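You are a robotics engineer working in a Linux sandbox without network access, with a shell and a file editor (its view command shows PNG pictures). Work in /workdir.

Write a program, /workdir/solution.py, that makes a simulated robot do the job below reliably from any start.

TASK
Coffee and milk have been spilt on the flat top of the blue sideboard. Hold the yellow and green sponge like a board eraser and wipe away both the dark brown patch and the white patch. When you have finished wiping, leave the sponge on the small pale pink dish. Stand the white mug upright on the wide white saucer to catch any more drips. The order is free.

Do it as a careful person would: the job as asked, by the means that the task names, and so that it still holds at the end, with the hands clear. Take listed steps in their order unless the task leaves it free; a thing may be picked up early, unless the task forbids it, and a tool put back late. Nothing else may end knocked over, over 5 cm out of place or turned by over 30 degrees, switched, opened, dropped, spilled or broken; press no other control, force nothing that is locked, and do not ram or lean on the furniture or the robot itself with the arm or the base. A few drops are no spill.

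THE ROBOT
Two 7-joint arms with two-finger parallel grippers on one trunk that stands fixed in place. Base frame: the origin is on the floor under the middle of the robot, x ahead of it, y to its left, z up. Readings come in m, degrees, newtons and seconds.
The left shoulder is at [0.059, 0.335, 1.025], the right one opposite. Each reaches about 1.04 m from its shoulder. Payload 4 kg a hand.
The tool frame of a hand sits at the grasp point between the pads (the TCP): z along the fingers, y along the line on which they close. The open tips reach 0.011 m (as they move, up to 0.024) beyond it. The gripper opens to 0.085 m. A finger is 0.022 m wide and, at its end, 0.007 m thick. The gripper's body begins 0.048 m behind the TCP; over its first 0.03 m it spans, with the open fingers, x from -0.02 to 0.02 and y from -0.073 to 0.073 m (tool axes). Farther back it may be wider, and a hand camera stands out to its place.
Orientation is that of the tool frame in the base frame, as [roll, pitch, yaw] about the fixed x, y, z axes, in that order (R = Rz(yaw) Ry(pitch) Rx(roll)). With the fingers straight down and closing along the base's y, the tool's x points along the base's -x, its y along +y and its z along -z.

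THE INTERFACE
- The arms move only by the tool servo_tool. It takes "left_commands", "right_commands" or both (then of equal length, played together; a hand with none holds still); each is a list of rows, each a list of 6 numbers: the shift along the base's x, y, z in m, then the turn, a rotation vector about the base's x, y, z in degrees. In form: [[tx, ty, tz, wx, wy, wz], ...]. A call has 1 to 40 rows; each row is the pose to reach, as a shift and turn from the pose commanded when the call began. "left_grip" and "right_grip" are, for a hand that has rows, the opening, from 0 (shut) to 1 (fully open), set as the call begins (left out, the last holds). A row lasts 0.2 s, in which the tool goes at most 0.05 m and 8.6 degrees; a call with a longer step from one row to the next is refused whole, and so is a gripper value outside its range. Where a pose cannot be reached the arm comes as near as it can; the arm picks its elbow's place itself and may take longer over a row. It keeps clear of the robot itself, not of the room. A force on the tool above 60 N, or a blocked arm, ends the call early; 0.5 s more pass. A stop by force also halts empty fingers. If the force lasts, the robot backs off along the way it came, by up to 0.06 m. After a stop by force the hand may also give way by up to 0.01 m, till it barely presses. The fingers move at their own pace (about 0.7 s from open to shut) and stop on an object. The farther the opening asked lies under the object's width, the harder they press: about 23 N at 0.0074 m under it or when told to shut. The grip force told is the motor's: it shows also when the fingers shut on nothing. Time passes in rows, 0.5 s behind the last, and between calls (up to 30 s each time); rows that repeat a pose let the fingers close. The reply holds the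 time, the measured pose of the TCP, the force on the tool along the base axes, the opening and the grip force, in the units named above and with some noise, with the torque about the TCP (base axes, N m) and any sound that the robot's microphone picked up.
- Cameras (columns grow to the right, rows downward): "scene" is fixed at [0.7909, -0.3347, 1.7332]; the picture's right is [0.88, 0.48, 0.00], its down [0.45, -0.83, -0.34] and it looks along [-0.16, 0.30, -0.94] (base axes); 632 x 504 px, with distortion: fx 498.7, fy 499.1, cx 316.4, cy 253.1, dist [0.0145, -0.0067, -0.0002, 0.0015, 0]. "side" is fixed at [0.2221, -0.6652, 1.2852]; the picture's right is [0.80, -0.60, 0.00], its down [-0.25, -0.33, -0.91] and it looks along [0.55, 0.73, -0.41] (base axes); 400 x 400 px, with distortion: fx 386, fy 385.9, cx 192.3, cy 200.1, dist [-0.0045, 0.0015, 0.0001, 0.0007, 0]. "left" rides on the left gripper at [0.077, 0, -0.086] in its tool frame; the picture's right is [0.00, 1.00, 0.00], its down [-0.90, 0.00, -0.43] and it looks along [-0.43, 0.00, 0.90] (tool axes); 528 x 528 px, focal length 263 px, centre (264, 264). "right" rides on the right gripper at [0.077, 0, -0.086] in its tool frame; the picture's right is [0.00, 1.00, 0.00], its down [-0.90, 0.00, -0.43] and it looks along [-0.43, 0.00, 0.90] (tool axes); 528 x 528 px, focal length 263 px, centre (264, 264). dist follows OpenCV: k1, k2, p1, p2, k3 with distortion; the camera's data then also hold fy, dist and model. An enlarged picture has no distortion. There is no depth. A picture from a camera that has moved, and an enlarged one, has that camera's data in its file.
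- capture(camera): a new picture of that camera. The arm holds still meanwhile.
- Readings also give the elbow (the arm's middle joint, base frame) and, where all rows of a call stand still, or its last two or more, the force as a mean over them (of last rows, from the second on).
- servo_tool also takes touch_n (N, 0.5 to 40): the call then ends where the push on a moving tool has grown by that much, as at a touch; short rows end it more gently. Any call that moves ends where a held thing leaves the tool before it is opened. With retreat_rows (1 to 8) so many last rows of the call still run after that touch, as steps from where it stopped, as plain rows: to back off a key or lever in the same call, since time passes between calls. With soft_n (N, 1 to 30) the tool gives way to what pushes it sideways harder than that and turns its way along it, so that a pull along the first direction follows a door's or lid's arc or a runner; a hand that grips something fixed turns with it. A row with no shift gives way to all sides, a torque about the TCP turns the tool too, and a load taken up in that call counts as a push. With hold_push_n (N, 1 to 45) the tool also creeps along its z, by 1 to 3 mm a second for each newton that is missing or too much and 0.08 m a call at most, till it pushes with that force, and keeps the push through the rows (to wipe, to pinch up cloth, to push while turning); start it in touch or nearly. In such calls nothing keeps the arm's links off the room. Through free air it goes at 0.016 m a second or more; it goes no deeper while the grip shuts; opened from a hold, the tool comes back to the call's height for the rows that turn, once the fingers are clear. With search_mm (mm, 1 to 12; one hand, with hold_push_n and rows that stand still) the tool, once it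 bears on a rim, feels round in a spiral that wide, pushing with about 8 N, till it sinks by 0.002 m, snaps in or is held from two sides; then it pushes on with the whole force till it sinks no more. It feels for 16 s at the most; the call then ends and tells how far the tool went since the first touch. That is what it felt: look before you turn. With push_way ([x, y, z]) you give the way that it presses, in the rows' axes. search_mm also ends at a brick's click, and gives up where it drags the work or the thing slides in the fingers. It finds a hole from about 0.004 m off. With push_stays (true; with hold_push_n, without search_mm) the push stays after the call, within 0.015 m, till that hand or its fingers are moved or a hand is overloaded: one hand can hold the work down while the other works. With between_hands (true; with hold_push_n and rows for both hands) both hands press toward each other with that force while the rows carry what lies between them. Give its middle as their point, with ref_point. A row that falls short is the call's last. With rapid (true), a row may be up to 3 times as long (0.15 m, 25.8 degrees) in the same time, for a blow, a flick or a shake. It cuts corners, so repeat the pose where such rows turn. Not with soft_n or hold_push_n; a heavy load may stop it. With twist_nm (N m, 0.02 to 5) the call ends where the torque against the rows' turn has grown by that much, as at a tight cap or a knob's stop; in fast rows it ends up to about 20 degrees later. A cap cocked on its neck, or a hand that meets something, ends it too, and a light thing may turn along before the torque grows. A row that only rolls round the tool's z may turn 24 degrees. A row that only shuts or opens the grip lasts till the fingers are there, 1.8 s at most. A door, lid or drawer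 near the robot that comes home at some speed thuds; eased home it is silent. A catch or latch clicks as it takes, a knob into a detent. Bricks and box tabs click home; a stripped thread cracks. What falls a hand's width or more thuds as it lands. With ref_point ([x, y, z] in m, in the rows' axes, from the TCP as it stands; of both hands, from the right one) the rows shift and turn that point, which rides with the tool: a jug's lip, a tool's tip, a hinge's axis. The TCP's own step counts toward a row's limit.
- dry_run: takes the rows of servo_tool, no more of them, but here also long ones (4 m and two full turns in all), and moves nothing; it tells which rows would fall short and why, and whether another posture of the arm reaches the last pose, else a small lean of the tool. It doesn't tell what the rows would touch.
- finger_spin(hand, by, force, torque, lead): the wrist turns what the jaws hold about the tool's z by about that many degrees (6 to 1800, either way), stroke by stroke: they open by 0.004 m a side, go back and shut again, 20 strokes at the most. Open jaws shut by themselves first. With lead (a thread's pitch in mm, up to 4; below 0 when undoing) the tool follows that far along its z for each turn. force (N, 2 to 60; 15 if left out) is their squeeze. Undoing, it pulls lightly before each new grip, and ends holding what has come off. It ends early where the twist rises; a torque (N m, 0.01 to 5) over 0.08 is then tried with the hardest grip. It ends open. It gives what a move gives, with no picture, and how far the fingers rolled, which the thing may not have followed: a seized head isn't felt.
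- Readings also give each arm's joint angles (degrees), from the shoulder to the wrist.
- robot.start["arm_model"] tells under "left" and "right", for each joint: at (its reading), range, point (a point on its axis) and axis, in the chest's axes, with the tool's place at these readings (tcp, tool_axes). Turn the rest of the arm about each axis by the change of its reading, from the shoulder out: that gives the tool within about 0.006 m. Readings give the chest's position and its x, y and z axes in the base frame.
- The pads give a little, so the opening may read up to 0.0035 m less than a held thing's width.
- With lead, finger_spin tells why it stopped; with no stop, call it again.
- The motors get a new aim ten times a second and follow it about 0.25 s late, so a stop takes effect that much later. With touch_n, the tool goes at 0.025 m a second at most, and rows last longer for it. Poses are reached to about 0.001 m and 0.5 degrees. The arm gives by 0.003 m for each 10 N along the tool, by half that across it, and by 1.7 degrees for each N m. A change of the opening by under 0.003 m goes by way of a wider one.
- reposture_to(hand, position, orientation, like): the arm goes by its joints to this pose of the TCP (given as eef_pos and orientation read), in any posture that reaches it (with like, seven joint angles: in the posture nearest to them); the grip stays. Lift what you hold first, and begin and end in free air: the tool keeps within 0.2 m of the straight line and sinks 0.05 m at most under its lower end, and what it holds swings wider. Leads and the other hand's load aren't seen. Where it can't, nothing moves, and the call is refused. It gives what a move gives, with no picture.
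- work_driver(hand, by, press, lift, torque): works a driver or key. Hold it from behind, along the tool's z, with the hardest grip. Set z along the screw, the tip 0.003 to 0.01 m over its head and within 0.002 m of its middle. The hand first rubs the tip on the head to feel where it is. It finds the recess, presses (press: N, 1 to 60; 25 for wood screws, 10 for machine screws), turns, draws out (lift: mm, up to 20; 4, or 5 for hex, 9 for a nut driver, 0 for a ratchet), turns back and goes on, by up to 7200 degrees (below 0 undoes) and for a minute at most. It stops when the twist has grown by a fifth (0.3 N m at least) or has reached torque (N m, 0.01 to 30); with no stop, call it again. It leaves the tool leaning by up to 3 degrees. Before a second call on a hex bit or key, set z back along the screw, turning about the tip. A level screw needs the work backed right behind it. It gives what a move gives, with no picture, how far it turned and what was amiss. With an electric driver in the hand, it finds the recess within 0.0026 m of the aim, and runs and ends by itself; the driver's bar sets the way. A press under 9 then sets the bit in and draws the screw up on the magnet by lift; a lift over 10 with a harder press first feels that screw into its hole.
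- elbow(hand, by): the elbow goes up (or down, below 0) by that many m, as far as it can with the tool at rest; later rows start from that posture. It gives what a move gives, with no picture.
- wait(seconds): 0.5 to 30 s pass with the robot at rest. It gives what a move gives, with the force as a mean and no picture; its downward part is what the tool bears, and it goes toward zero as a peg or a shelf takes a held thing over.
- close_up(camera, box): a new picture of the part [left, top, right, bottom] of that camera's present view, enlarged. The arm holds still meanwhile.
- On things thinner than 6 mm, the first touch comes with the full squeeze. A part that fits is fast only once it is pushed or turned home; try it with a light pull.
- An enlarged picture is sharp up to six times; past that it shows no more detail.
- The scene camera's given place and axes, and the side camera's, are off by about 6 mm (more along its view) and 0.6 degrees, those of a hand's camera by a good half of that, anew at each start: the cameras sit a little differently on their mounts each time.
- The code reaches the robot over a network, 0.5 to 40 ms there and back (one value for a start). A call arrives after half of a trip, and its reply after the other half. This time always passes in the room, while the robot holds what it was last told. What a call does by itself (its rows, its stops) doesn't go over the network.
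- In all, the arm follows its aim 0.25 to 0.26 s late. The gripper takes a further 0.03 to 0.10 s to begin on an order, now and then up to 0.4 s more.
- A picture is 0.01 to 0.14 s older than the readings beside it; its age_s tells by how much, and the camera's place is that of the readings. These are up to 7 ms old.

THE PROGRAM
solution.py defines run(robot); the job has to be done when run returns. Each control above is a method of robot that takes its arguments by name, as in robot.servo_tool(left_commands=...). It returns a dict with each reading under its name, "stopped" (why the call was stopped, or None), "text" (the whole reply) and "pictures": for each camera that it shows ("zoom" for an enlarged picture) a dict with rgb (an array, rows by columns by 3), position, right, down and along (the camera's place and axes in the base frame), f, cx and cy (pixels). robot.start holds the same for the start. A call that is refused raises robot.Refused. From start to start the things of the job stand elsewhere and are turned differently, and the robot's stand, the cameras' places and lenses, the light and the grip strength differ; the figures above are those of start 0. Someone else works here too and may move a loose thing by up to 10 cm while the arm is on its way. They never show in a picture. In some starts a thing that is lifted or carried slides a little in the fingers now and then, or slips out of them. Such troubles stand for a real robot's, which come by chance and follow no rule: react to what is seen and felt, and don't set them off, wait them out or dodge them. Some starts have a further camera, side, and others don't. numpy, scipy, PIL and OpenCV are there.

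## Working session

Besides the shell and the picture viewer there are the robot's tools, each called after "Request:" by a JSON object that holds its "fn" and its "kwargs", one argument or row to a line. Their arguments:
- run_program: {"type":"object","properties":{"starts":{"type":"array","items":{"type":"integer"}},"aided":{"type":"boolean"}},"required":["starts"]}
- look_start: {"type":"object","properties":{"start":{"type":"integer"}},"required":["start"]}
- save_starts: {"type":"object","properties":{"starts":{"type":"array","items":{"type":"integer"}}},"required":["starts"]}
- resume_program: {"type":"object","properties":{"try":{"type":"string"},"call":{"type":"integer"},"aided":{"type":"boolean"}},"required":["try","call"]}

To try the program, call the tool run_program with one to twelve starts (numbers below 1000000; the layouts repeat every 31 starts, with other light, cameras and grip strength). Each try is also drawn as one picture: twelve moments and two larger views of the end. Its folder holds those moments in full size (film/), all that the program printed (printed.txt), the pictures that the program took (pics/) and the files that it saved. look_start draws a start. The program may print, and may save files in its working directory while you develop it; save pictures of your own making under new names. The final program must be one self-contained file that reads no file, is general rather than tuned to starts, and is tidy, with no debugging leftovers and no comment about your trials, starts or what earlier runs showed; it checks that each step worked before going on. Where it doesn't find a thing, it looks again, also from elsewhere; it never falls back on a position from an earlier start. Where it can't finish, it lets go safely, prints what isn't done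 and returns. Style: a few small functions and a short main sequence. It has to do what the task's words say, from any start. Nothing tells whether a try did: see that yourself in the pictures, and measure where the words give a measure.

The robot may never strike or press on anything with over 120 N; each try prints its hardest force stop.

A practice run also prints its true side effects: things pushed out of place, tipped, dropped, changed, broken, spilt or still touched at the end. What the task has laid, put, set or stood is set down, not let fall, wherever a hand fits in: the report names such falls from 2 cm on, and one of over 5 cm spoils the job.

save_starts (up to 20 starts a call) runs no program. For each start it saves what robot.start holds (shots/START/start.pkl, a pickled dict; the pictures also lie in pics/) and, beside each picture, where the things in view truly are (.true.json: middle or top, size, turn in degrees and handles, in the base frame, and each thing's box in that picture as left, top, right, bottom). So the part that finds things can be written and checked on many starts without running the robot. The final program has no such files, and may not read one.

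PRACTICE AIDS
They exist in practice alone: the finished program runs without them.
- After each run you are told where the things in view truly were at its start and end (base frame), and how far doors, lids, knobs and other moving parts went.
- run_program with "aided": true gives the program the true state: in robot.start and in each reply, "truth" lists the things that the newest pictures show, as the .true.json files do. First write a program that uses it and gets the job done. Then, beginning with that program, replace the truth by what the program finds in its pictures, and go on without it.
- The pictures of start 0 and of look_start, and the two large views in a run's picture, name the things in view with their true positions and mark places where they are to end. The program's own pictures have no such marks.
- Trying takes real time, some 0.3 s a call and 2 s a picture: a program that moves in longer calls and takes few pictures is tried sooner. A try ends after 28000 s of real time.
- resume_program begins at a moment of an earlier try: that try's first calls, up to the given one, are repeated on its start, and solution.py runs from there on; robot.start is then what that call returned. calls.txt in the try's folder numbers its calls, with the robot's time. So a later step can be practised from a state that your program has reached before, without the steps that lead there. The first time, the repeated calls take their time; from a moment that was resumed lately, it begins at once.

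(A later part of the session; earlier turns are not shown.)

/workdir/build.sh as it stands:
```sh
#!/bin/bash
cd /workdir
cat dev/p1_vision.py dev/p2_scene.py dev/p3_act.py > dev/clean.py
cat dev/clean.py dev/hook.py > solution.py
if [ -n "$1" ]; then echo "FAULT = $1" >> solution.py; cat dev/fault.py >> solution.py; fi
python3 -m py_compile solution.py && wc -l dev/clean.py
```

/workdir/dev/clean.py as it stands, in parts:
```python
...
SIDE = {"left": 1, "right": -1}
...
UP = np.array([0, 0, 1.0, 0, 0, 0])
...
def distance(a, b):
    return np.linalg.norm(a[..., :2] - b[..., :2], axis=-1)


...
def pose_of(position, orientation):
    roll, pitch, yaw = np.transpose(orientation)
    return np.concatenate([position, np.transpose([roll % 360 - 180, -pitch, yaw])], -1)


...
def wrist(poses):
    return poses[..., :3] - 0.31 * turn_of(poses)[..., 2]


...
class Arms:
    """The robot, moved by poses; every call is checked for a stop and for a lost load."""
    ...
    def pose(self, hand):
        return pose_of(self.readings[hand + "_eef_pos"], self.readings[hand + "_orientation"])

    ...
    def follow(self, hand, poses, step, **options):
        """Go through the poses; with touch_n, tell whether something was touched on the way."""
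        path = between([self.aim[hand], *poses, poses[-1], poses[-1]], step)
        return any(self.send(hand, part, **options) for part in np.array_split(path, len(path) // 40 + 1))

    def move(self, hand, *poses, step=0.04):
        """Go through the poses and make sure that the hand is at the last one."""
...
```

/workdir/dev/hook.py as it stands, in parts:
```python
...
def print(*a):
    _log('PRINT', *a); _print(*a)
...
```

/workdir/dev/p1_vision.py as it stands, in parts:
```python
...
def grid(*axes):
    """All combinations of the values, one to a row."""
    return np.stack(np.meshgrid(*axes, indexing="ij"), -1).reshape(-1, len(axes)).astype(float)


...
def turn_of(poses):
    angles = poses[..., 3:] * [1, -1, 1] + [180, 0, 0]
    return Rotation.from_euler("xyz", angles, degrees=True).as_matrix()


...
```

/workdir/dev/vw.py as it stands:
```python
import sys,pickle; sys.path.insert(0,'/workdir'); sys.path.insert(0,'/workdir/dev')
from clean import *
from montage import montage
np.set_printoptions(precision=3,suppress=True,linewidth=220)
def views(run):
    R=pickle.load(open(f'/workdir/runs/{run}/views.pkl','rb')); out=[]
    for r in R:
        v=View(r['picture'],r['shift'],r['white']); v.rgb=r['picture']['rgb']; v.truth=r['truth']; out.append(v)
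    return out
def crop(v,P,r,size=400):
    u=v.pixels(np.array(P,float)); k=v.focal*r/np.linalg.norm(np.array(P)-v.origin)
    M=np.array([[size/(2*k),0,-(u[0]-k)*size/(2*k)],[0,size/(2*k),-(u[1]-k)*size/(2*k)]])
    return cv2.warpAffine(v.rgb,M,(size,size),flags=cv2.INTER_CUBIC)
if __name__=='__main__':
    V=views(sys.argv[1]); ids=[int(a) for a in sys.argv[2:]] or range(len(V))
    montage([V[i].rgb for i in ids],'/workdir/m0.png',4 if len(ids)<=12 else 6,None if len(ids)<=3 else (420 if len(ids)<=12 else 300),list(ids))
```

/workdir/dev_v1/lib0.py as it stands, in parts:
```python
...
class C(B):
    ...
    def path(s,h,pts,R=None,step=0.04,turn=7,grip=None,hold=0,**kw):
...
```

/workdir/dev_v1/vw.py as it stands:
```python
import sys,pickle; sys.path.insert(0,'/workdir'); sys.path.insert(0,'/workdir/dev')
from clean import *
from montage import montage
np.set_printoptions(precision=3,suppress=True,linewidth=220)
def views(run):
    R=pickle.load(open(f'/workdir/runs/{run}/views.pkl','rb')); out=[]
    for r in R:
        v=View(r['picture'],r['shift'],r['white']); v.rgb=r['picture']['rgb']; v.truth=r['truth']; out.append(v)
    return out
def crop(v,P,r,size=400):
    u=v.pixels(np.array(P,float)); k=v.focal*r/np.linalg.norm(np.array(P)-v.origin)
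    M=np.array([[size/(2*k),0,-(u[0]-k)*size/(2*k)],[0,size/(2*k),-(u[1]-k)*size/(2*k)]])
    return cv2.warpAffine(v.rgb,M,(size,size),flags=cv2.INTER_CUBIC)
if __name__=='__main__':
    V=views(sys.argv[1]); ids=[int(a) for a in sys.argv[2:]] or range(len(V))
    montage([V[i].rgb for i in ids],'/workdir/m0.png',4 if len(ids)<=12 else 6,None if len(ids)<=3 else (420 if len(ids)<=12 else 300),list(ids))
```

```bash
cd /workdir && python3 dev/summ.py 017; grep -n -B22 -A32 "PRINT Setback" runs/017_start172/log.txt | cut -c1-240
```

```text
017_start155 mug 2(t0) sp 4 td 7 7 7 31 lift 0.914 0.910 0.862 0.862 0.877 grasp right,0.844,0.114,0.884,0,65,60. left,0.846,0.107,0.88,0,45,-55. right,0.683,-0.177,0.832,0,30,96.372 dryfail 0   ['the mug is not in the fingers']
017_start157 mug 5(t0) sp 3 td 8 9 9 33 lift 0.906 0.862 0.862 0.877 grasp left,0.883,0.341,0.876,0,35,-30. right,0.653,-0.172,0.832,0,20,-26.376 dryfail 0   
017_start160 mug 2(t0) sp 1 td 11 11 12 35 lift 0.906 0.862 0.862 0.877 grasp left,0.821,0.237,0.876,0,35,10. right,0.663,-0.257,0.832,0,30,-2.793 dryfail 0   
017_start161 mug 2(t0) sp 2 td 6 7 7 31 lift 0.914 0.862 0.862 0.877 grasp right,0.845,0.142,0.884,0,70,65. right,0.795,0.152,0.884,0,75,75. right,0.751,-0.223,0.832,0,30,-39.271 dryfail 0   ['the mug is no longer where it was']
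017_start163 mug 4(t0) sp 4 td 7 6 7 30 lift 0.910 0.862 0.862 0.877 grasp left,0.883,0.22,0.88,0,45,25. right,0.672,-0.243,0.832,0,30,-15.938 dryfail 0   
017_start164 mug 5(t0) sp 1 td 6 8 8 33 lift 0.906 0.862 0.862 0.877 grasp left,0.867,0.34,0.876,0,35,-40. right,0.588,-0.313,0.832,0,30,83.237 dryfail 0   ['the mug is no longer where it was']
017_start166 mug 2(t0) sp 5 td 9 5 5 29 lift 0.906 0.862 0.862 0.877 grasp left,0.836,0.247,0.876,0,40,-15. right,0.849,-0.135,0.832,0,35,-19.887 dryfail 0   
017_start167 mug 3(t0) sp 1 td 7 5 6 30 lift 0.914 0.862 0.862 0.877 grasp left,0.958,0.167,0.884,0,50,-10. right,0.692,-0.254,0.832,0,45,-15.018 dryfail 0   
017_start170 mug 3(t0) sp 7 td 6 6 5 29 lift 0.906 0.862 0.862 0.877 grasp left,0.884,0.198,0.876,0,40,25. right,0.574,-0.157,0.832,0,20,38.463 dryfail 0   
017_start172 mug 3(t0) sp 1 td 6 9 8 32 lift 0.918 0.877 0.862 0.877 grasp left,0.924,0.122,0.888,0,60,-10. right,0.778,-0.454,0.832,0,30,-80.613 dryfail 0   ['stopped in row 3 (left hand): the arm was blocked; the comma']
017_start173 mug 3(t0) sp 6 td 6 6 6 30 lift 0.921 0.862 0.862 0.877 grasp left,0.83,0.115,0.876,0,40,-15. right,0.652,-0.326,0.832,-0,25,-84.365 dryfail 0   
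017_start174 mug 4(t0) sp 1 td 6 8 8 32 lift 0.914 0.862 0.862 0.877 grasp left,0.907,0.336,0.884,0,40,-15. right,0.598,-0.187,0.832,0,20,-72.467 dryfail 0   
37-< plan_grasp 3.6s ('left', array([  0.   ,   0.   ,   0.088,   0.   ,  60.   , -10.   ]), array([  0.924,   0.122,   0.888,   0.   ,  60.   , -10.   ]))
38-  #12 t 39.2 l 5  [0.8733, 0.1283, 0.9198] [-179.9, -59.9, -9.9] F [-0.6, -0.5, -0.3] T [-0.01, -0.01, 0.02] w 0.0853 0.0  
39-  #13 t 40.3 l 3  [0.8726, 0.1319, 0.918] [-179.9, -59.9, -10.5] F [0.1, 0.5, -0.2] T [0.0, 0.0, 0.02] w 0.0853 0.1  
40-  #14 capture {'camera': 'left'}
41-    view 3 onge[0.778,-0.454,0.816] dish[0.754,-0.256,0.814,28.0,0]  mug[0.911,0.133,0.849,147.0,0] ucer[0.921,-0.117,0.81,-96.0,0]  box[0.779,0.351,0.836,-72.0,0]
42-       mug [ 0.925  0.122  0.8   -9.725  0.     0.   ] 0.65
43-    locate mug True [  0.925   0.122   0.8   147.      0.      0.   ]
44-  #15 t 43.8 l 9 {'touch_n': 4} [0.9257, 0.1266, 0.8871] [180.0, -59.9, -10.4] F [-0.6, -0.1, 0.6] T [-0.01, 0.02, 0.01] w 0.0853 0.1  
45-  #16 t 45.7 l 6 {'left_grip': 0.7764705882352941} [0.9257, 0.1262, 0.8874] [-180.0, -60.0, -10.4] F [0.3, -1.2, 0.7] T [-0.03, -0.03, 0.0] w 0.077 20.0  
46-< take 7.6s 
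47-> hover
48-> plan_seat
49-< plan_seat 0.0s [  0.924  -0.118   0.894   0.     60.    -30.   ]
50-> plan_carry
51-< plan_carry 0.4s [[  0.925   0.122   0.918   0.     60.    -10.   ] [  0.924   0.002   0.918   0.     60.    -20.   ] [  0.924  -0.118   0.918   0.     60.    -30.   ]]
52-  #17 t 48.4 r 9  [0.5716, -0.4768, 1.1668] [-179.9, -28.0, 15.0] F [-0.6, 0.2, 0.2] T [0.02, 0.02, 0.01] w 0.0851 0.1  
53-  #18 t 49.5 r 3  [0.5701, -0.4785, 1.1711] [-179.9, -28.0, 15.0] F [-1.0, 1.1, 0.4] T [0.04, 0.01, -0.04] w 0.0851 0.1  
54-  #19 t 51.0 l 4  [0.9229, 0.1265, 0.918] [-180.0, -59.9, -10.4] F [0.1, -0.2, -2.7] T [0.01, -0.02, 0.01] w 0.077 19.8  
55-  #20 t 52.1 l 3  [0.9264, 0.121, 0.9178] [180.0, -60.4, -9.9] F [-0.2, -0.7, -3.2] T [0.01, 0.0, 0.03] w 0.077 19.7  
56-  #21 t 63.5 l 16 {'touch_n': 2} [0.927, -0.1191, 0.9162] [179.3, -59.9, -29.1] F [0.0, 0.6, -2.9] T [0.03, -0.01, -0.01] w 0.077 19.9  
57-  #22 t 65.4 l 3  [0.9275, -0.1186, 0.916] [179.3, -59.7, -29.1] F [-0.1, 0.7, -2.7] T [0.01, 0.0, -0.03] w 0.077 19.9  
58-  #23 t 67.0 l 3  [0.9205, -0.1168, 0.8955] [-179.5, -58.6, -30.6] F [0.6, -1.1, -2.7] T [-0.01, 0.0, 0.0] w 0.077 19.6 stopped in row 3 (left hand): the arm was blocked; the commanded pose is now the measured one 
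59:PRINT Setback: stopped in row 3 (left hand): the arm was blocked; the commanded pose is now the measured one
60-> let_go
61-> touch_down
62-  #24 t 68.1 l 4 {'touch_n': 3} [0.92, -0.1169, 0.8937] [-179.5, -59.0, -30.6] F [-1.2, 0.7, -2.0] T [-0.08, 0.0, -0.01] w 0.077 20.2 stopped in row 2 (left hand): the force on the tool changed by as much as was asked; the commanded pose
63-< touch_down 0.0s 0.005700000000000038
64-  #25 t 71.0 l 6 {'left_grip': 1.0} [0.9198, -0.1165, 0.8891] [-179.8, -58.6, -30.3] F [-0.3, -0.4, 0.9] T [0.01, 0.05, 0.01] w 0.0851 0.1  
65-  #26 t 73.5 l 10  [0.838, -0.0695, 0.9452] [-179.9, -58.6, -30.2] F [0.0, 0.1, -0.2] T [0.02, -0.05, 0.0] w 0.0851 0.0  
66-  #27 t 74.6 l 3  [0.8389, -0.0691, 0.9496] [-179.5, -59.0, -30.6] F [0.5, -0.7, -0.6] T [-0.03, 0.04, 0.01] w 0.0851 0.0  
67-< let_go 0.0s 
68-> survey
69-  #28 t 77.7 l 13  [0.5884, 0.2202, 1.1676] [-179.8, -28.3, -0.3] F [0.1, 1.3, 1.0] T [-0.01, 0.0, -0.02] w 0.0851 0.0  
70-  #29 t 80.1 r 9  [0.5914, -0.2214, 1.1692] [-179.8, -27.9, 0.0] F [-0.8, 0.3, 0.1] T [0.03, -0.01, 0.01] w 0.0851 0.1  
71-  #30 capture {'camera': 'left'}
72-    view 4 onge[0.778,-0.454,0.816] dish[0.754,-0.256,0.814,28.0,0]  mug[0.91,-0.104,0.855,129.0,0] ucer[0.921,-0.117,0.81,-96.0,0]  box[0.779,0.351,0.836,-72.0,0]
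73-  #31 capture {'camera': 'right'}
74-    view 5 onge[0.778,-0.454,0.816] dish[0.754,-0.256,0.814,28.0,0]  mug[0.91,-0.104,0.855,129.0,0] ucer[0.921,-0.117,0.81,-96.0,0]  box[0.779,0.351,0.836,-72.0,0]
75-       sponge None 0.00
76-       sponge [  0.783  -0.455   0.798 -96.537  -0.     -0.   ] 0.85
77-    locate sponge True [  0.783  -0.455   0.8   -96.537  -0.     -0.   ]
78-       saucer [  0.92   -0.118   0.8   -47.864   0.      0.   ] 0.65
79-       saucer [ 0.925 -0.115  0.8   19.028  0.     0.   ] 0.55
80-    locate saucer True [  0.922  -0.117   0.8   -47.864   0.      0.   ]
81-       mug [  0.921  -0.118   0.806 -47.702   0.      0.   ] 0.47
82-       mug [ 0.925 -0.116  0.806 18.796  0.     0.   ] 0.47
83-    locate mug True [  0.923  -0.117   0.806 129.      0.      0.   ]
84-       dish None 0.00
85-       dish [  0.751  -0.26    0.8   -15.642   0.      0.   ] 0.75
86-    locate dish True [  0.751  -0.26    0.8   -15.642   0.      0.   ]
87-< survey 1.9s ({'saucer': array([  0.922,  -0.117,   0.8  , -47.864,   0.   ,   0.   ]), 'dish': array([  0.751,  -0.26 ,   0.8  , -15.642,   0.   ,   0.   ]), 'sponge': array([  0.783,  -0.455,   0.8  , -96.537,  -0.   ,  -0.   ]), 'mug
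88-> take
89-> plan_grasp
90-  #32 dry every row is in reach
91-< plan_grasp 1.8s ('right', array([  0.   ,   0.   ,   0.032,   0.   ,  30.   , -81.537]), array([  0.783,  -0.455,   0.832,   0.   ,  30.   , -81.537]))
```

View /workdir/runs/017_start172/film.png

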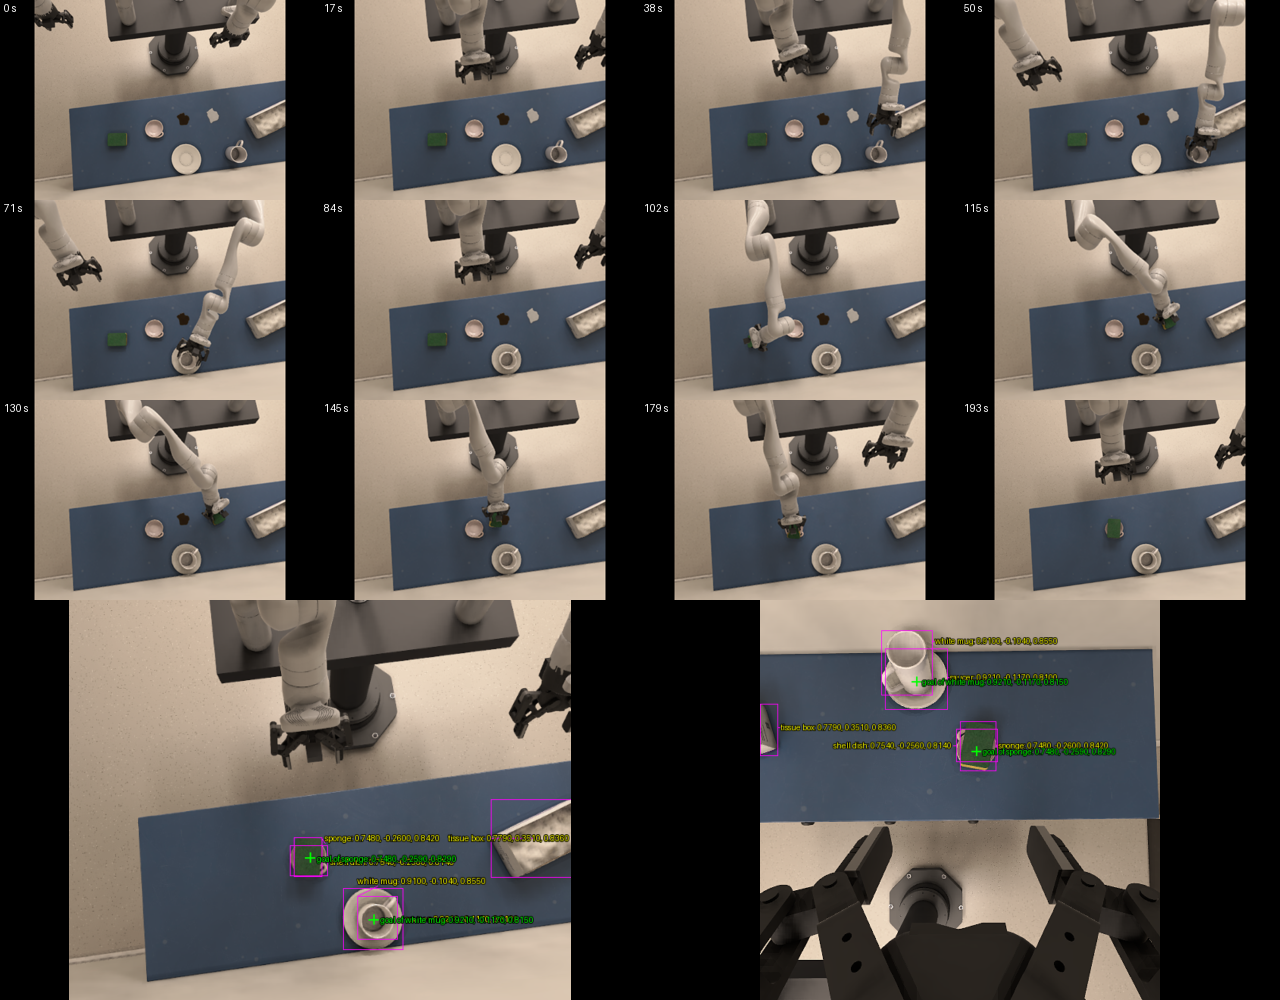

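```bash
cd /workdir && ls runs/017_start172; sed -n 1,30p runs/017_start172/calls.txt | cut -c1-300; python3 - <<'EOF'
import sys; sys.path.insert(0,'/workdir/dev')
from clean import *
for p in ([0.924,-0.118,0.918,0,60,-30],[0.924,0.122,0.888,0,60,-10]):
    p=np.array(p,float); print(np.linalg.norm(wrist(p)-[0.059,0.335,1.025]))
EOF
grep -c "blocked" runs/01[0-7]*/log.txt | grep -v ":0"; grep -c "fell short" runs/01[0-7]*/log.txt | grep -v ":0"
```

```text
calls.txt
film
film.png
log.txt
pics
printed.txt
solution.py
views.pkl
1 4.2 s servo_tool
2 8.3 s servo_tool
3 12.4 s servo_tool
4 16.6 s servo_tool
5 16.6 s capture
6 22.4 s capture
7 29.7 s dry_run
8 31.2 s servo_tool
9 34.0 s servo_tool
10 34.0 s capture
11 37.7 s dry_run
12 39.2 s servo_tool
13 40.3 s servo_tool
14 40.3 s capture
15 43.8 s servo_tool
16 45.7 s servo_tool
17 48.4 s servo_tool
18 49.5 s servo_tool
19 51.0 s servo_tool
20 52.1 s servo_tool
21 63.5 s servo_tool
22 65.4 s servo_tool
23 67.0 s servo_tool
24 68.1 s servo_tool
25 71.0 s servo_tool
26 73.5 s servo_tool
27 74.6 s servo_tool
28 77.7 s servo_tool
29 80.1 s servo_tool
30 80.1 s capture
0.7099098904414216
0.6234901206194822
runs/017_start172/log.txt:2
```

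View /workdir/m0.png

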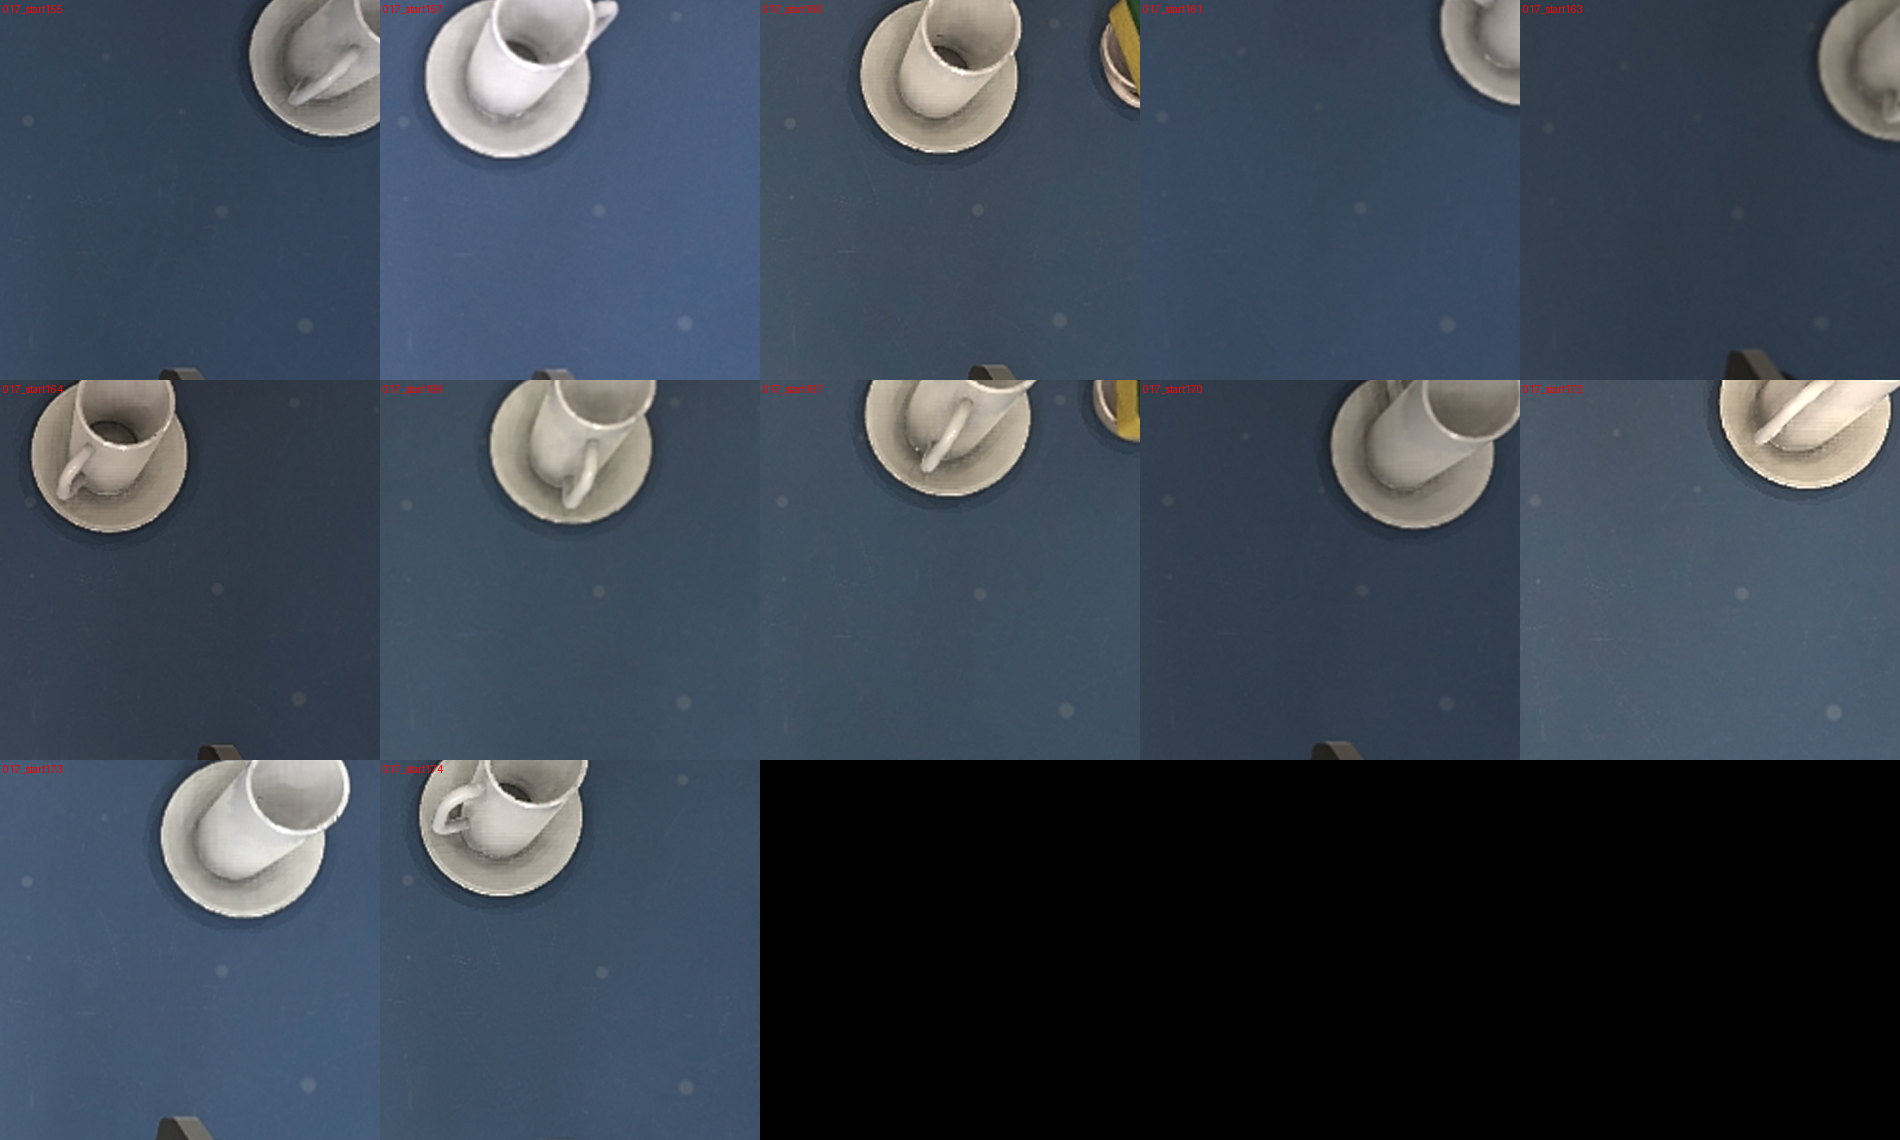

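```bash
cd /workdir && cat > solution.py <<'EOF'
import numpy as np
def show(tag, r):
    print(tag, r['clock'], r['left_eef_pos'], r['left_orientation'], 'F', r['left_contact_force'], 'q', r['left_joint angles'] if 'left_joint angles' in r else [ (k, r[k]) for k in r if 'joint' in k and 'left' in k], 'elbow', r['left_elbow'], r['stopped'])
def run(robot):
    show('start', robot.start)
    for i in range(3):
        show('wait', robot.wait(seconds=2))
    for i in range(3):
        show('still', robot.servo_tool(left_commands=[[0]*6]*3))
    show('nudge', robot.servo_tool(left_commands=[[-0.0035, 0.0006, 0.002, 0, 0, -0.9]]*3))
    show('wait', robot.wait(seconds=2))
    show('up', robot.servo_tool(left_commands=[[0, 0, 0.01, 0, 0, 0]]*3))
    show('up', robot.servo_tool(left_commands=[[0, 0, 0.01, 0, 0, 0]]*3))
EOF
```

```text
(no output)
```

Request:
{"fn": "resume_program", "kwargs": {
  "try": "runs/017_start172",
  "call": 21,
  "aided": true
}}

```text
start 172: the program ran to its end; ended at 81 s after 10 calls; force stops 0; side effects: white mug is still touched; sponge was laid on the spill, not wiped over it; picture: runs/018_start172/film.png
truly, at the start (base frame, m): sponge middle [0.778, -0.454, 0.816]; shell dish middle [0.754, -0.256, 0.814], turned 28.0 degrees; white mug middle [0.911, 0.133, 0.849], turned 147.0 degrees; saucer middle [0.921, -0.117, 0.81], turned -96.0 degrees
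truly, at the end (base frame, m): sponge middle [0.778, -0.454, 0.816]; shell dish middle [0.754, -0.256, 0.814], turned 28.0 degrees; white mug middle [0.909, -0.103, 0.86], turned 128.0 degrees; saucer middle [0.921, -0.117, 0.81], turned -96.0 degrees; top wrapping sideboard drawer middle [0.724, 0.0, 0.63], slid to 0.0 (shut 0.0, open 0.308)
truly, parts that move: top wrapping sideboard drawer slides from 0 (shut) to 308 (open) mm: 0 at the start, 0 to 0 on the way, 0 at the end
start 63.2 [0.9272, -0.1191, 0.9168] [179.7, -60.1, -29.3] F [-0.1, -0.1, -3.4] q [23.5, 74.0, -13.3, 30.1, 15.1, 16.5, -2.4] elbow [0.4328, 0.1746, 1.1441] None
wait 65.7 [0.9271, -0.1188, 0.9153] [179.7, -60.1, -29.3] F [-0.5, 0.6, -3.0] q [23.5, 74.1, -13.3, 30.1, 15.1, 16.5, -2.4] elbow [0.4287, 0.1739, 1.1396] None
wait 68.2 [0.927, -0.1189, 0.914] [179.7, -60.0, -29.3] F [-0.2, 0.2, -2.6] q [23.5, 74.2, -13.3, 30.1, 15.1, 16.5, -2.4] elbow [0.4287, 0.1739, 1.1396] None
wait 70.7 [0.9269, -0.1187, 0.9126] [179.7, -59.9, -29.3] F [0.3, 0.1, -2.9] q [23.5, 74.3, -13.3, 30.1, 15.1, 16.5, -2.4] elbow [0.4316, 0.1713, 1.1401] None
still 72.8 [0.9268, -0.1181, 0.9122] [179.6, -59.6, -29.2] F [-0.2, 0.3, -3.0] q [23.4, 74.4, -13.5, 29.7, 15.0, 17.2, -2.1] elbow [0.4355, 0.1784, 1.1408] None
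still 73.9 [0.9268, -0.1182, 0.9115] [179.6, -59.5, -29.2] F [0.0, 0.1, -2.8] q [23.4, 74.4, -13.5, 29.7, 15.0, 17.1, -2.1] elbow [0.4338, 0.1736, 1.1417] None
still 75.0 [0.9266, -0.1179, 0.9109] [179.6, -59.5, -29.2] F [0.2, 0.0, -3.3] q [23.4, 74.4, -13.5, 29.7, 15.0, 17.1, -2.1] elbow [0.4338, 0.1736, 1.1417] None
nudge 76.2 [0.922, -0.1183, 0.9039] [179.3, -59.1, -30.3] F [0.3, 0.2, -2.8] q [22.4, 74.3, -15.9, 31.5, 15.0, 16.2, 0.5] elbow [0.4355, 0.1797, 1.1376] None
wait 78.7 [0.9219, -0.1183, 0.9035] [179.3, -59.1, -30.3] F [1.1, 0.3, -2.7] q [22.4, 74.3, -15.8, 31.5, 15.0, 16.2, 0.5] elbow [0.4355, 0.1797, 1.1376] None
up 80.3 [0.9202, -0.1181, 0.9] [179.0, -58.2, -30.1] F [-0.7, 0.0, -2.5] q [22.5, 74.5, -15.9, 30.8, 14.6, 17.5, 0.7] elbow [0.4334, 0.1797, 1.1371] stopped in row 3 (left hand): the arm was blocked; the commanded pose is now the measured one
up 81.4 [0.9197, -0.1163, 0.8987] [178.9, -57.6, -30.0] F [-0.3, 0.0, -3.0] q [22.4, 74.6, -16.1, 30.5, 14.6, 18.4, 1.0] elbow [0.4376, 0.1803, 1.1375] None
```

```bash
cd /workdir && ./build.sh && cat > dev/t_load.py <<'EOF'
import sys,re,glob,ast; sys.path.insert(0,'/workdir/dev')
from clean import *
def num(s): return np.array(ast.literal_eval(s),float)
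def proxy(hand,p,m):
    sh=np.array([0.059,0.335*SIDE[hand],1.025]); w=wrist(p); d=np.linalg.norm(w-sh); rw=distance(w,sh)
    a=np.arctan2(w[2]-sh[2],rw)+np.arccos(np.clip((0.4208**2+d*d-0.3143**2)/(2*0.4208*d),-1,1))
    re_=0.4208*np.cos(a); rt=distance(p,sh)
    return 1.89*re_+2.13*rw+(1.06+m)*rt,re_,rw,rt
if __name__=='__main__':
  out=[]
  for r in sorted(glob.glob('/workdir/runs/0*')):
    try: L=open(r+'/log.txt').read().split('\n')
    except Exception: continue
    best=None
    for l in L:
        m=re.match(r'\s+#(\d+) t \S+ ([lr]) .*?(\[[-\d., ]+\]) (\[[-\d., ]+\]) F (\[.*?\]) T (\[.*?\]) w (\S+) (\S+)',l)
        if m and 0.07<float(m[7])<0.08 and float(m[8])>10 and num(m[5])[2]<-1.5:
            h={'l':'left','r':'right'}[m[2]]; p=pose_of(num(m[3]),num(m[4])); t=proxy(h,p,0.3)
            if best is None or t[0]>best[0][0]: best=(t,r.split('/')[-1],m[1],p.round(3).tolist(),num(m[5])[2])
    if best: out.append(best)
  for b in sorted(out,reverse=True)[:16]: print(np.round(b[0],3),*b[1:])
  print('weights',np.percentile([b[4] for b in out],[0,10,50,90,100]))
EOF
python3 dev/t_load.py
```

```text
787 dev/clean.py
[3.616 0.405 0.712 0.98 ] 017_start172 22 [0.928, -0.119, 0.916, -0.7, 59.7, -29.1] -2.7
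[3.609 0.404 0.711 0.978] 010_start17 28 [0.927, -0.116, 0.919, -0.5, 59.7, -29.8] -2.4
[3.466 0.39  0.683 0.936] 012_start44 17 [0.919, -0.034, 0.912, -0.2, 59.9, -39.6] -2.9
[3.45  0.388 0.693 0.912] 010_start8 20 [0.85, -0.12, 0.89, 0.1, 45.0, -29.9] -2.8
[3.449 0.404 0.707 0.867] 016_start93 35 [0.853, 0.013, 0.929, -0.7, 64.9, 71.7] -2.9
[3.441 0.385 0.692 0.911] 017_start163 18 [0.851, -0.115, 0.909, -0.2, 44.9, -29.8] -2.5
[3.44  0.407 0.69  0.884] 017_start161 29 [0.796, 0.152, 0.913, 0.5, 74.9, 74.6] -2.8
[3.432 0.386 0.689 0.908] 017_start155 39 [0.851, -0.109, 0.887, 0.1, 45.1, -30.3] -1.9
[3.419 0.384 0.679 0.917] 010_start12 20 [0.92, 0.02, 0.889, 0.0, 50.1, -20.0] -2.3
[3.412 0.383 0.678 0.915] 017_start167 22 [0.917, 0.018, 0.891, -0.1, 50.0, -19.7] -2.7
[3.398 0.382 0.691 0.885] 016_start138 39 [0.878, 0.001, 0.905, 0.2, 40.3, 34.8] -2.1
[3.386 0.382 0.674 0.904] 016_start127 58 [0.867, -0.07, 0.888, 0.3, 50.0, -39.9] -1.8
[3.383 0.382 0.685 0.884] 015_start97 78 [0.848, -0.064, 0.88, 0.1, 40.2, -29.8] -2.1
[3.374 0.378 0.684 0.884] 015_start103 55 [0.853, -0.053, 0.906, 0.0, 40.2, -30.0] -3.1
[3.365 0.38  0.681 0.88 ] 015_start100 42 [0.87, -0.006, 0.878, -0.2, 40.1, -19.9] -3.0
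[3.365 0.376 0.683 0.882] 008_start11 21 [0.898, 0.062, 0.912, 0.1, 39.9, -19.8] -2.6
weights [-3.7  -3.2  -2.75 -2.   -1.6 ]
```

```bash
cd /workdir && sed -n '/^> hover/,/^< let_go/p' runs/010_start17/log.txt | head -30 | cut -c1-220; python3 - <<'EOF'
import sys; sys.path.insert(0,'/workdir/dev')
from t_load import *
for lean in (50,55,60,65,70,75):
  for head in (-30,):
    p=np.array([0.924,-0.118,0.918,0,lean,head]); print(lean,head,np.round(proxy('left',p,0.3),3), round(float(np.linalg.norm(wrist(p)-[0.059,0.335,1.025])),3))
# simple proxies on a grid of feasible poses
P=grid(np.arange(.7,.98,.02),np.arange(-.25,.3,.03),[.91],[0],np.arange(10,76,5),np.arange(-90,91,10))
sh=np.array([0.059,0.335,1.025]); P=P[np.linalg.norm(wrist(P)-sh,axis=1)<0.725]
T=np.array([proxy('left',p,0.3)[0] for p in P]); k=T>3.35
rw,rt=distance(wrist(P),sh),distance(P,sh)
A=np.c_[rw,rt,np.ones(len(P))][k]; c=np.linalg.lstsq(A,T[k],rcond=None)[0]; print(c,np.abs(A@c-T[k]).max())
for back in (0.18,0.2,0.22,0.24):
    r=distance(P[:,:3]-back*turn_of(P)[...,2],sh); A=np.c_[r,np.ones(len(P))][k]; c=np.linalg.lstsq(A,T[k],rcond=None)[0]; print(back,c,np.abs(A@c-T[k]).max(),(3.6-c[1])/c[0],(3.53-c[1])/c[0],(3.46-c[1])/c[0])
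EOF
```

```text
> hover
> plan_seat
< plan_seat 0.0s [  0.927  -0.116   0.894   0.     60.    -30.   ]
> plan_carry
< plan_carry 0.4s [[  0.87    0.142   0.918   0.     60.    -10.   ] [  0.898   0.013   0.918   0.     60.    -20.   ] [  0.927  -0.116   0.918   0.     60.    -30.   ]]
  #26 t 50.9 r 9  [0.5718, -0.4778, 1.1701] [-179.7, -27.9, 14.8] F [0.4, -0.6, 0.2] T [0.01, -0.02, 0.03] w 0.0854 0.0  
  #27 t 55.8 l 18  [0.926, -0.1165, 0.9127] [-179.9, -59.8, -29.9] F [0.5, -0.3, -2.6] T [-0.03, -0.05, 0.0] w 0.0763 32.1  
  #28 t 57.7 l 3  [0.927, -0.1165, 0.919] [179.5, -59.7, -29.8] F [-0.5, 0.3, -2.4] T [-0.04, -0.01, -0.01] w 0.0763 31.6  
  #29 t 58.8 r 3  [0.572, -0.4775, 1.1701] [-179.7, -27.9, 14.8] F [0.6, -1.2, 0.4] T [0.02, -0.04, 0.0] w 0.0854 0.0  
  #30 capture {'camera': 'right'}
    view 7 onge[0.778,-0.454,0.816] dish[0.754,-0.256,0.814,28.0,0]  mug[0.915,-0.102,0.879,127.0,1] ucer[0.921,-0.117,0.81,-96.0,0]  box[0.779,0.351,0.836,-72.0,0]
       saucer [ 0.926 -0.117  0.8   47.085] 0.82
    locate saucer True [ 0.926 -0.117  0.8   47.085]
< hover 0.6s 
> let_go
> touch_down
  #31 t 61.2 l 7 {'touch_n': 3} [0.9289, -0.1168, 0.8953] [179.8, -60.2, -30.0] F [0.6, 0.0, -0.6] T [0.0, -0.08, 0.0] w 0.0763 31.7 stopped in row 5 (left hand): the force on the tool changed by as much as was asked; th
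< touch_down 0.0s 0.007299999999999973
  #32 t 64.1 l 6 {'left_grip': 1.0} [0.9285, -0.1156, 0.8915] [179.8, -60.3, -30.0] F [-0.4, -0.1, 0.0] T [0.05, 0.04, -0.02] w 0.0852 0.0  
  #33 t 66.8 l 11  [0.846, -0.066, 0.9465] [179.7, -60.2, -30.0] F [0.1, -0.5, 0.1] T [-0.01, 0.01, -0.01] w 0.0852 0.1  
  #34 t 67.9 l 3  [0.846, -0.0684, 0.9499] [179.7, -60.2, -30.0] F [0.5, -0.6, -0.1] T [0.03, 0.01, -0.04] w 0.0852 0.0  
< let_go 0.0s 
> hover
> plan_seat
< plan_seat 0.0s [ 0.752 -0.256  0.858  0.    30.     0.   ]
> plan_carry
< plan_carry 0.3s [[ 0.731 -0.058  0.877  0.    30.     0.   ] [ 0.741 -0.157  0.877  0.    30.     0.   ] [ 0.752 -0.256  0.877  0.    30.     0.   ]]
  #64 t 165.3 l 7  [0.5698, 0.3015, 1.1725] [-179.7, -28.0, -15.0] F [0.5, 0.2, 0.2] T [-0.01, -0.02, 0.03] w 0.0852 0.1  
  #65 t 168.8 r 15  [0.75, -0.2556, 0.8723] [-179.7, -30.1, -0.2] F [0.3, 0.1, -0.2] T [0.02, 0.03, -0.01] w 0.0417 5.0  
  #66 t 170.0 r 3  [0.7519, -0.2554, 0.877] [179.7, -30.1, 0.1] F [0.3, 0.0, -0.9] T [-0.04, -0.01, 0.02] w 0.0417 5.5  
50 -30 [3.692 0.418 0.739 0.976] 0.745
55 -30 [3.642 0.41  0.723 0.976] 0.726
60 -30 [3.598 0.403 0.708 0.976] 0.71
65 -30 [3.566 0.4   0.696 0.976] 0.696
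70 -30 [3.544 0.4   0.685 0.976] 0.685
75 -30 [3.53  0.402 0.677 0.976] 0.678
[2.83215888 1.44916245 0.18315353] 0.032893229563677906
0.18 [3.2670874  0.91495347] 0.08545059891666895 0.8218471686879694 0.8004213568406646 0.7789955449933601
0.2 [3.74201069 0.59520735] 0.06691935656667747 0.8029887927442221 0.7842822721844148 0.7655757516246077
0.22 [4.16163847 0.32902631] 0.05218223390151033 0.7859821828784911 0.7691618846925392 0.7523415865065874
0.24 [4.34128631 0.25038793] 0.06723309014649859 0.7715713348850427 0.7554470816162214 0.7393228283474002
```

```bash
cd /workdir && cat dev/clean.py > solution.py && cat >> solution.py <<'EOF'

def run(robot):
    arms = Arms(robot); sh = np.array([0.059, 0.335, 1.025])
    base = np.array([0.924, -0.118, 0.925, 0, 60, -30]); out = np.array([0.886, -0.464, 0, 0, 0, 0])
    for back in (0.05, 0.035, 0.025, 0.018, 0.012, 0.006):
        p = base - back * out; txt = ''
        try:
            arms.move('left', p, step=0.02)
            for dz in (0.03, 0):
                arms.follow('left', [p + dz * UP], 0.02); txt += ' dz%+.4f' % (arms.pose('left')[2] - p[2] - dz)
            z = arms.pose('left')[2]; arms.readings = robot.wait(seconds=4); txt += ' sag %.4f' % (arms.pose('left')[2] - z)
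        except Setback as e: txt += ' ' + str(e)[:50]
        print('reach %.3f' % ((2 * distance(wrist(p), sh) + distance(p, sh)) / 3), txt, arms.readings['left_elbow'])
EOF
```

```text
(no output)
```

Request:
{"fn": "resume_program", "kwargs": {
  "try": "runs/017_start172",
  "call": 21,
  "aided": true
}}

```text
start 172: the program ran to its end; ended at 122 s after 26 calls; force stops 0; side effects: white mug is still touched; sponge was laid on the spill, not wiped over it; picture: runs/019_start172/film.png
truly, at the start (base frame, m): sponge middle [0.778, -0.454, 0.816]; shell dish middle [0.754, -0.256, 0.814], turned 28.0 degrees; white mug middle [0.911, 0.133, 0.849], turned 147.0 degrees; saucer middle [0.921, -0.117, 0.81], turned -96.0 degrees
truly, at the end (base frame, m): sponge middle [0.778, -0.454, 0.816]; shell dish middle [0.754, -0.256, 0.814], turned 28.0 degrees; white mug middle [0.911, -0.102, 0.883], turned 128.0 degrees; saucer middle [0.921, -0.117, 0.81], turned -96.0 degrees; top wrapping sideboard drawer middle [0.724, 0.0, 0.63], slid to 0.0 (shut 0.0, open 0.308)
truly, parts that move: top wrapping sideboard drawer slides from 0 (shut) to 308 (open) mm: 0 at the start, 0 to 0 on the way, 0 at the end
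reach 0.748  dz+0.0003 dz-0.0008 sag 0.0002 [0.4046, 0.1833, 1.2171]
reach 0.763  dz+0.0018 dz-0.0001 sag 0.0001 [0.4136, 0.1841, 1.2]
reach 0.773  dz-0.0007 dz-0.0014 sag -0.0001 [0.419, 0.1814, 1.1872]
reach 0.780  dz+0.0034 dz+0.0020 sag 0.0003 [0.4229, 0.1819, 1.1822]
reach 0.786  dz+0.0018 dz+0.0057 sag -0.0022 [0.4253, 0.1799, 1.1707]
reach 0.792  dz-0.0221 dz-0.0053 sag 0.0027 [0.4301, 0.1737, 1.1582]
```

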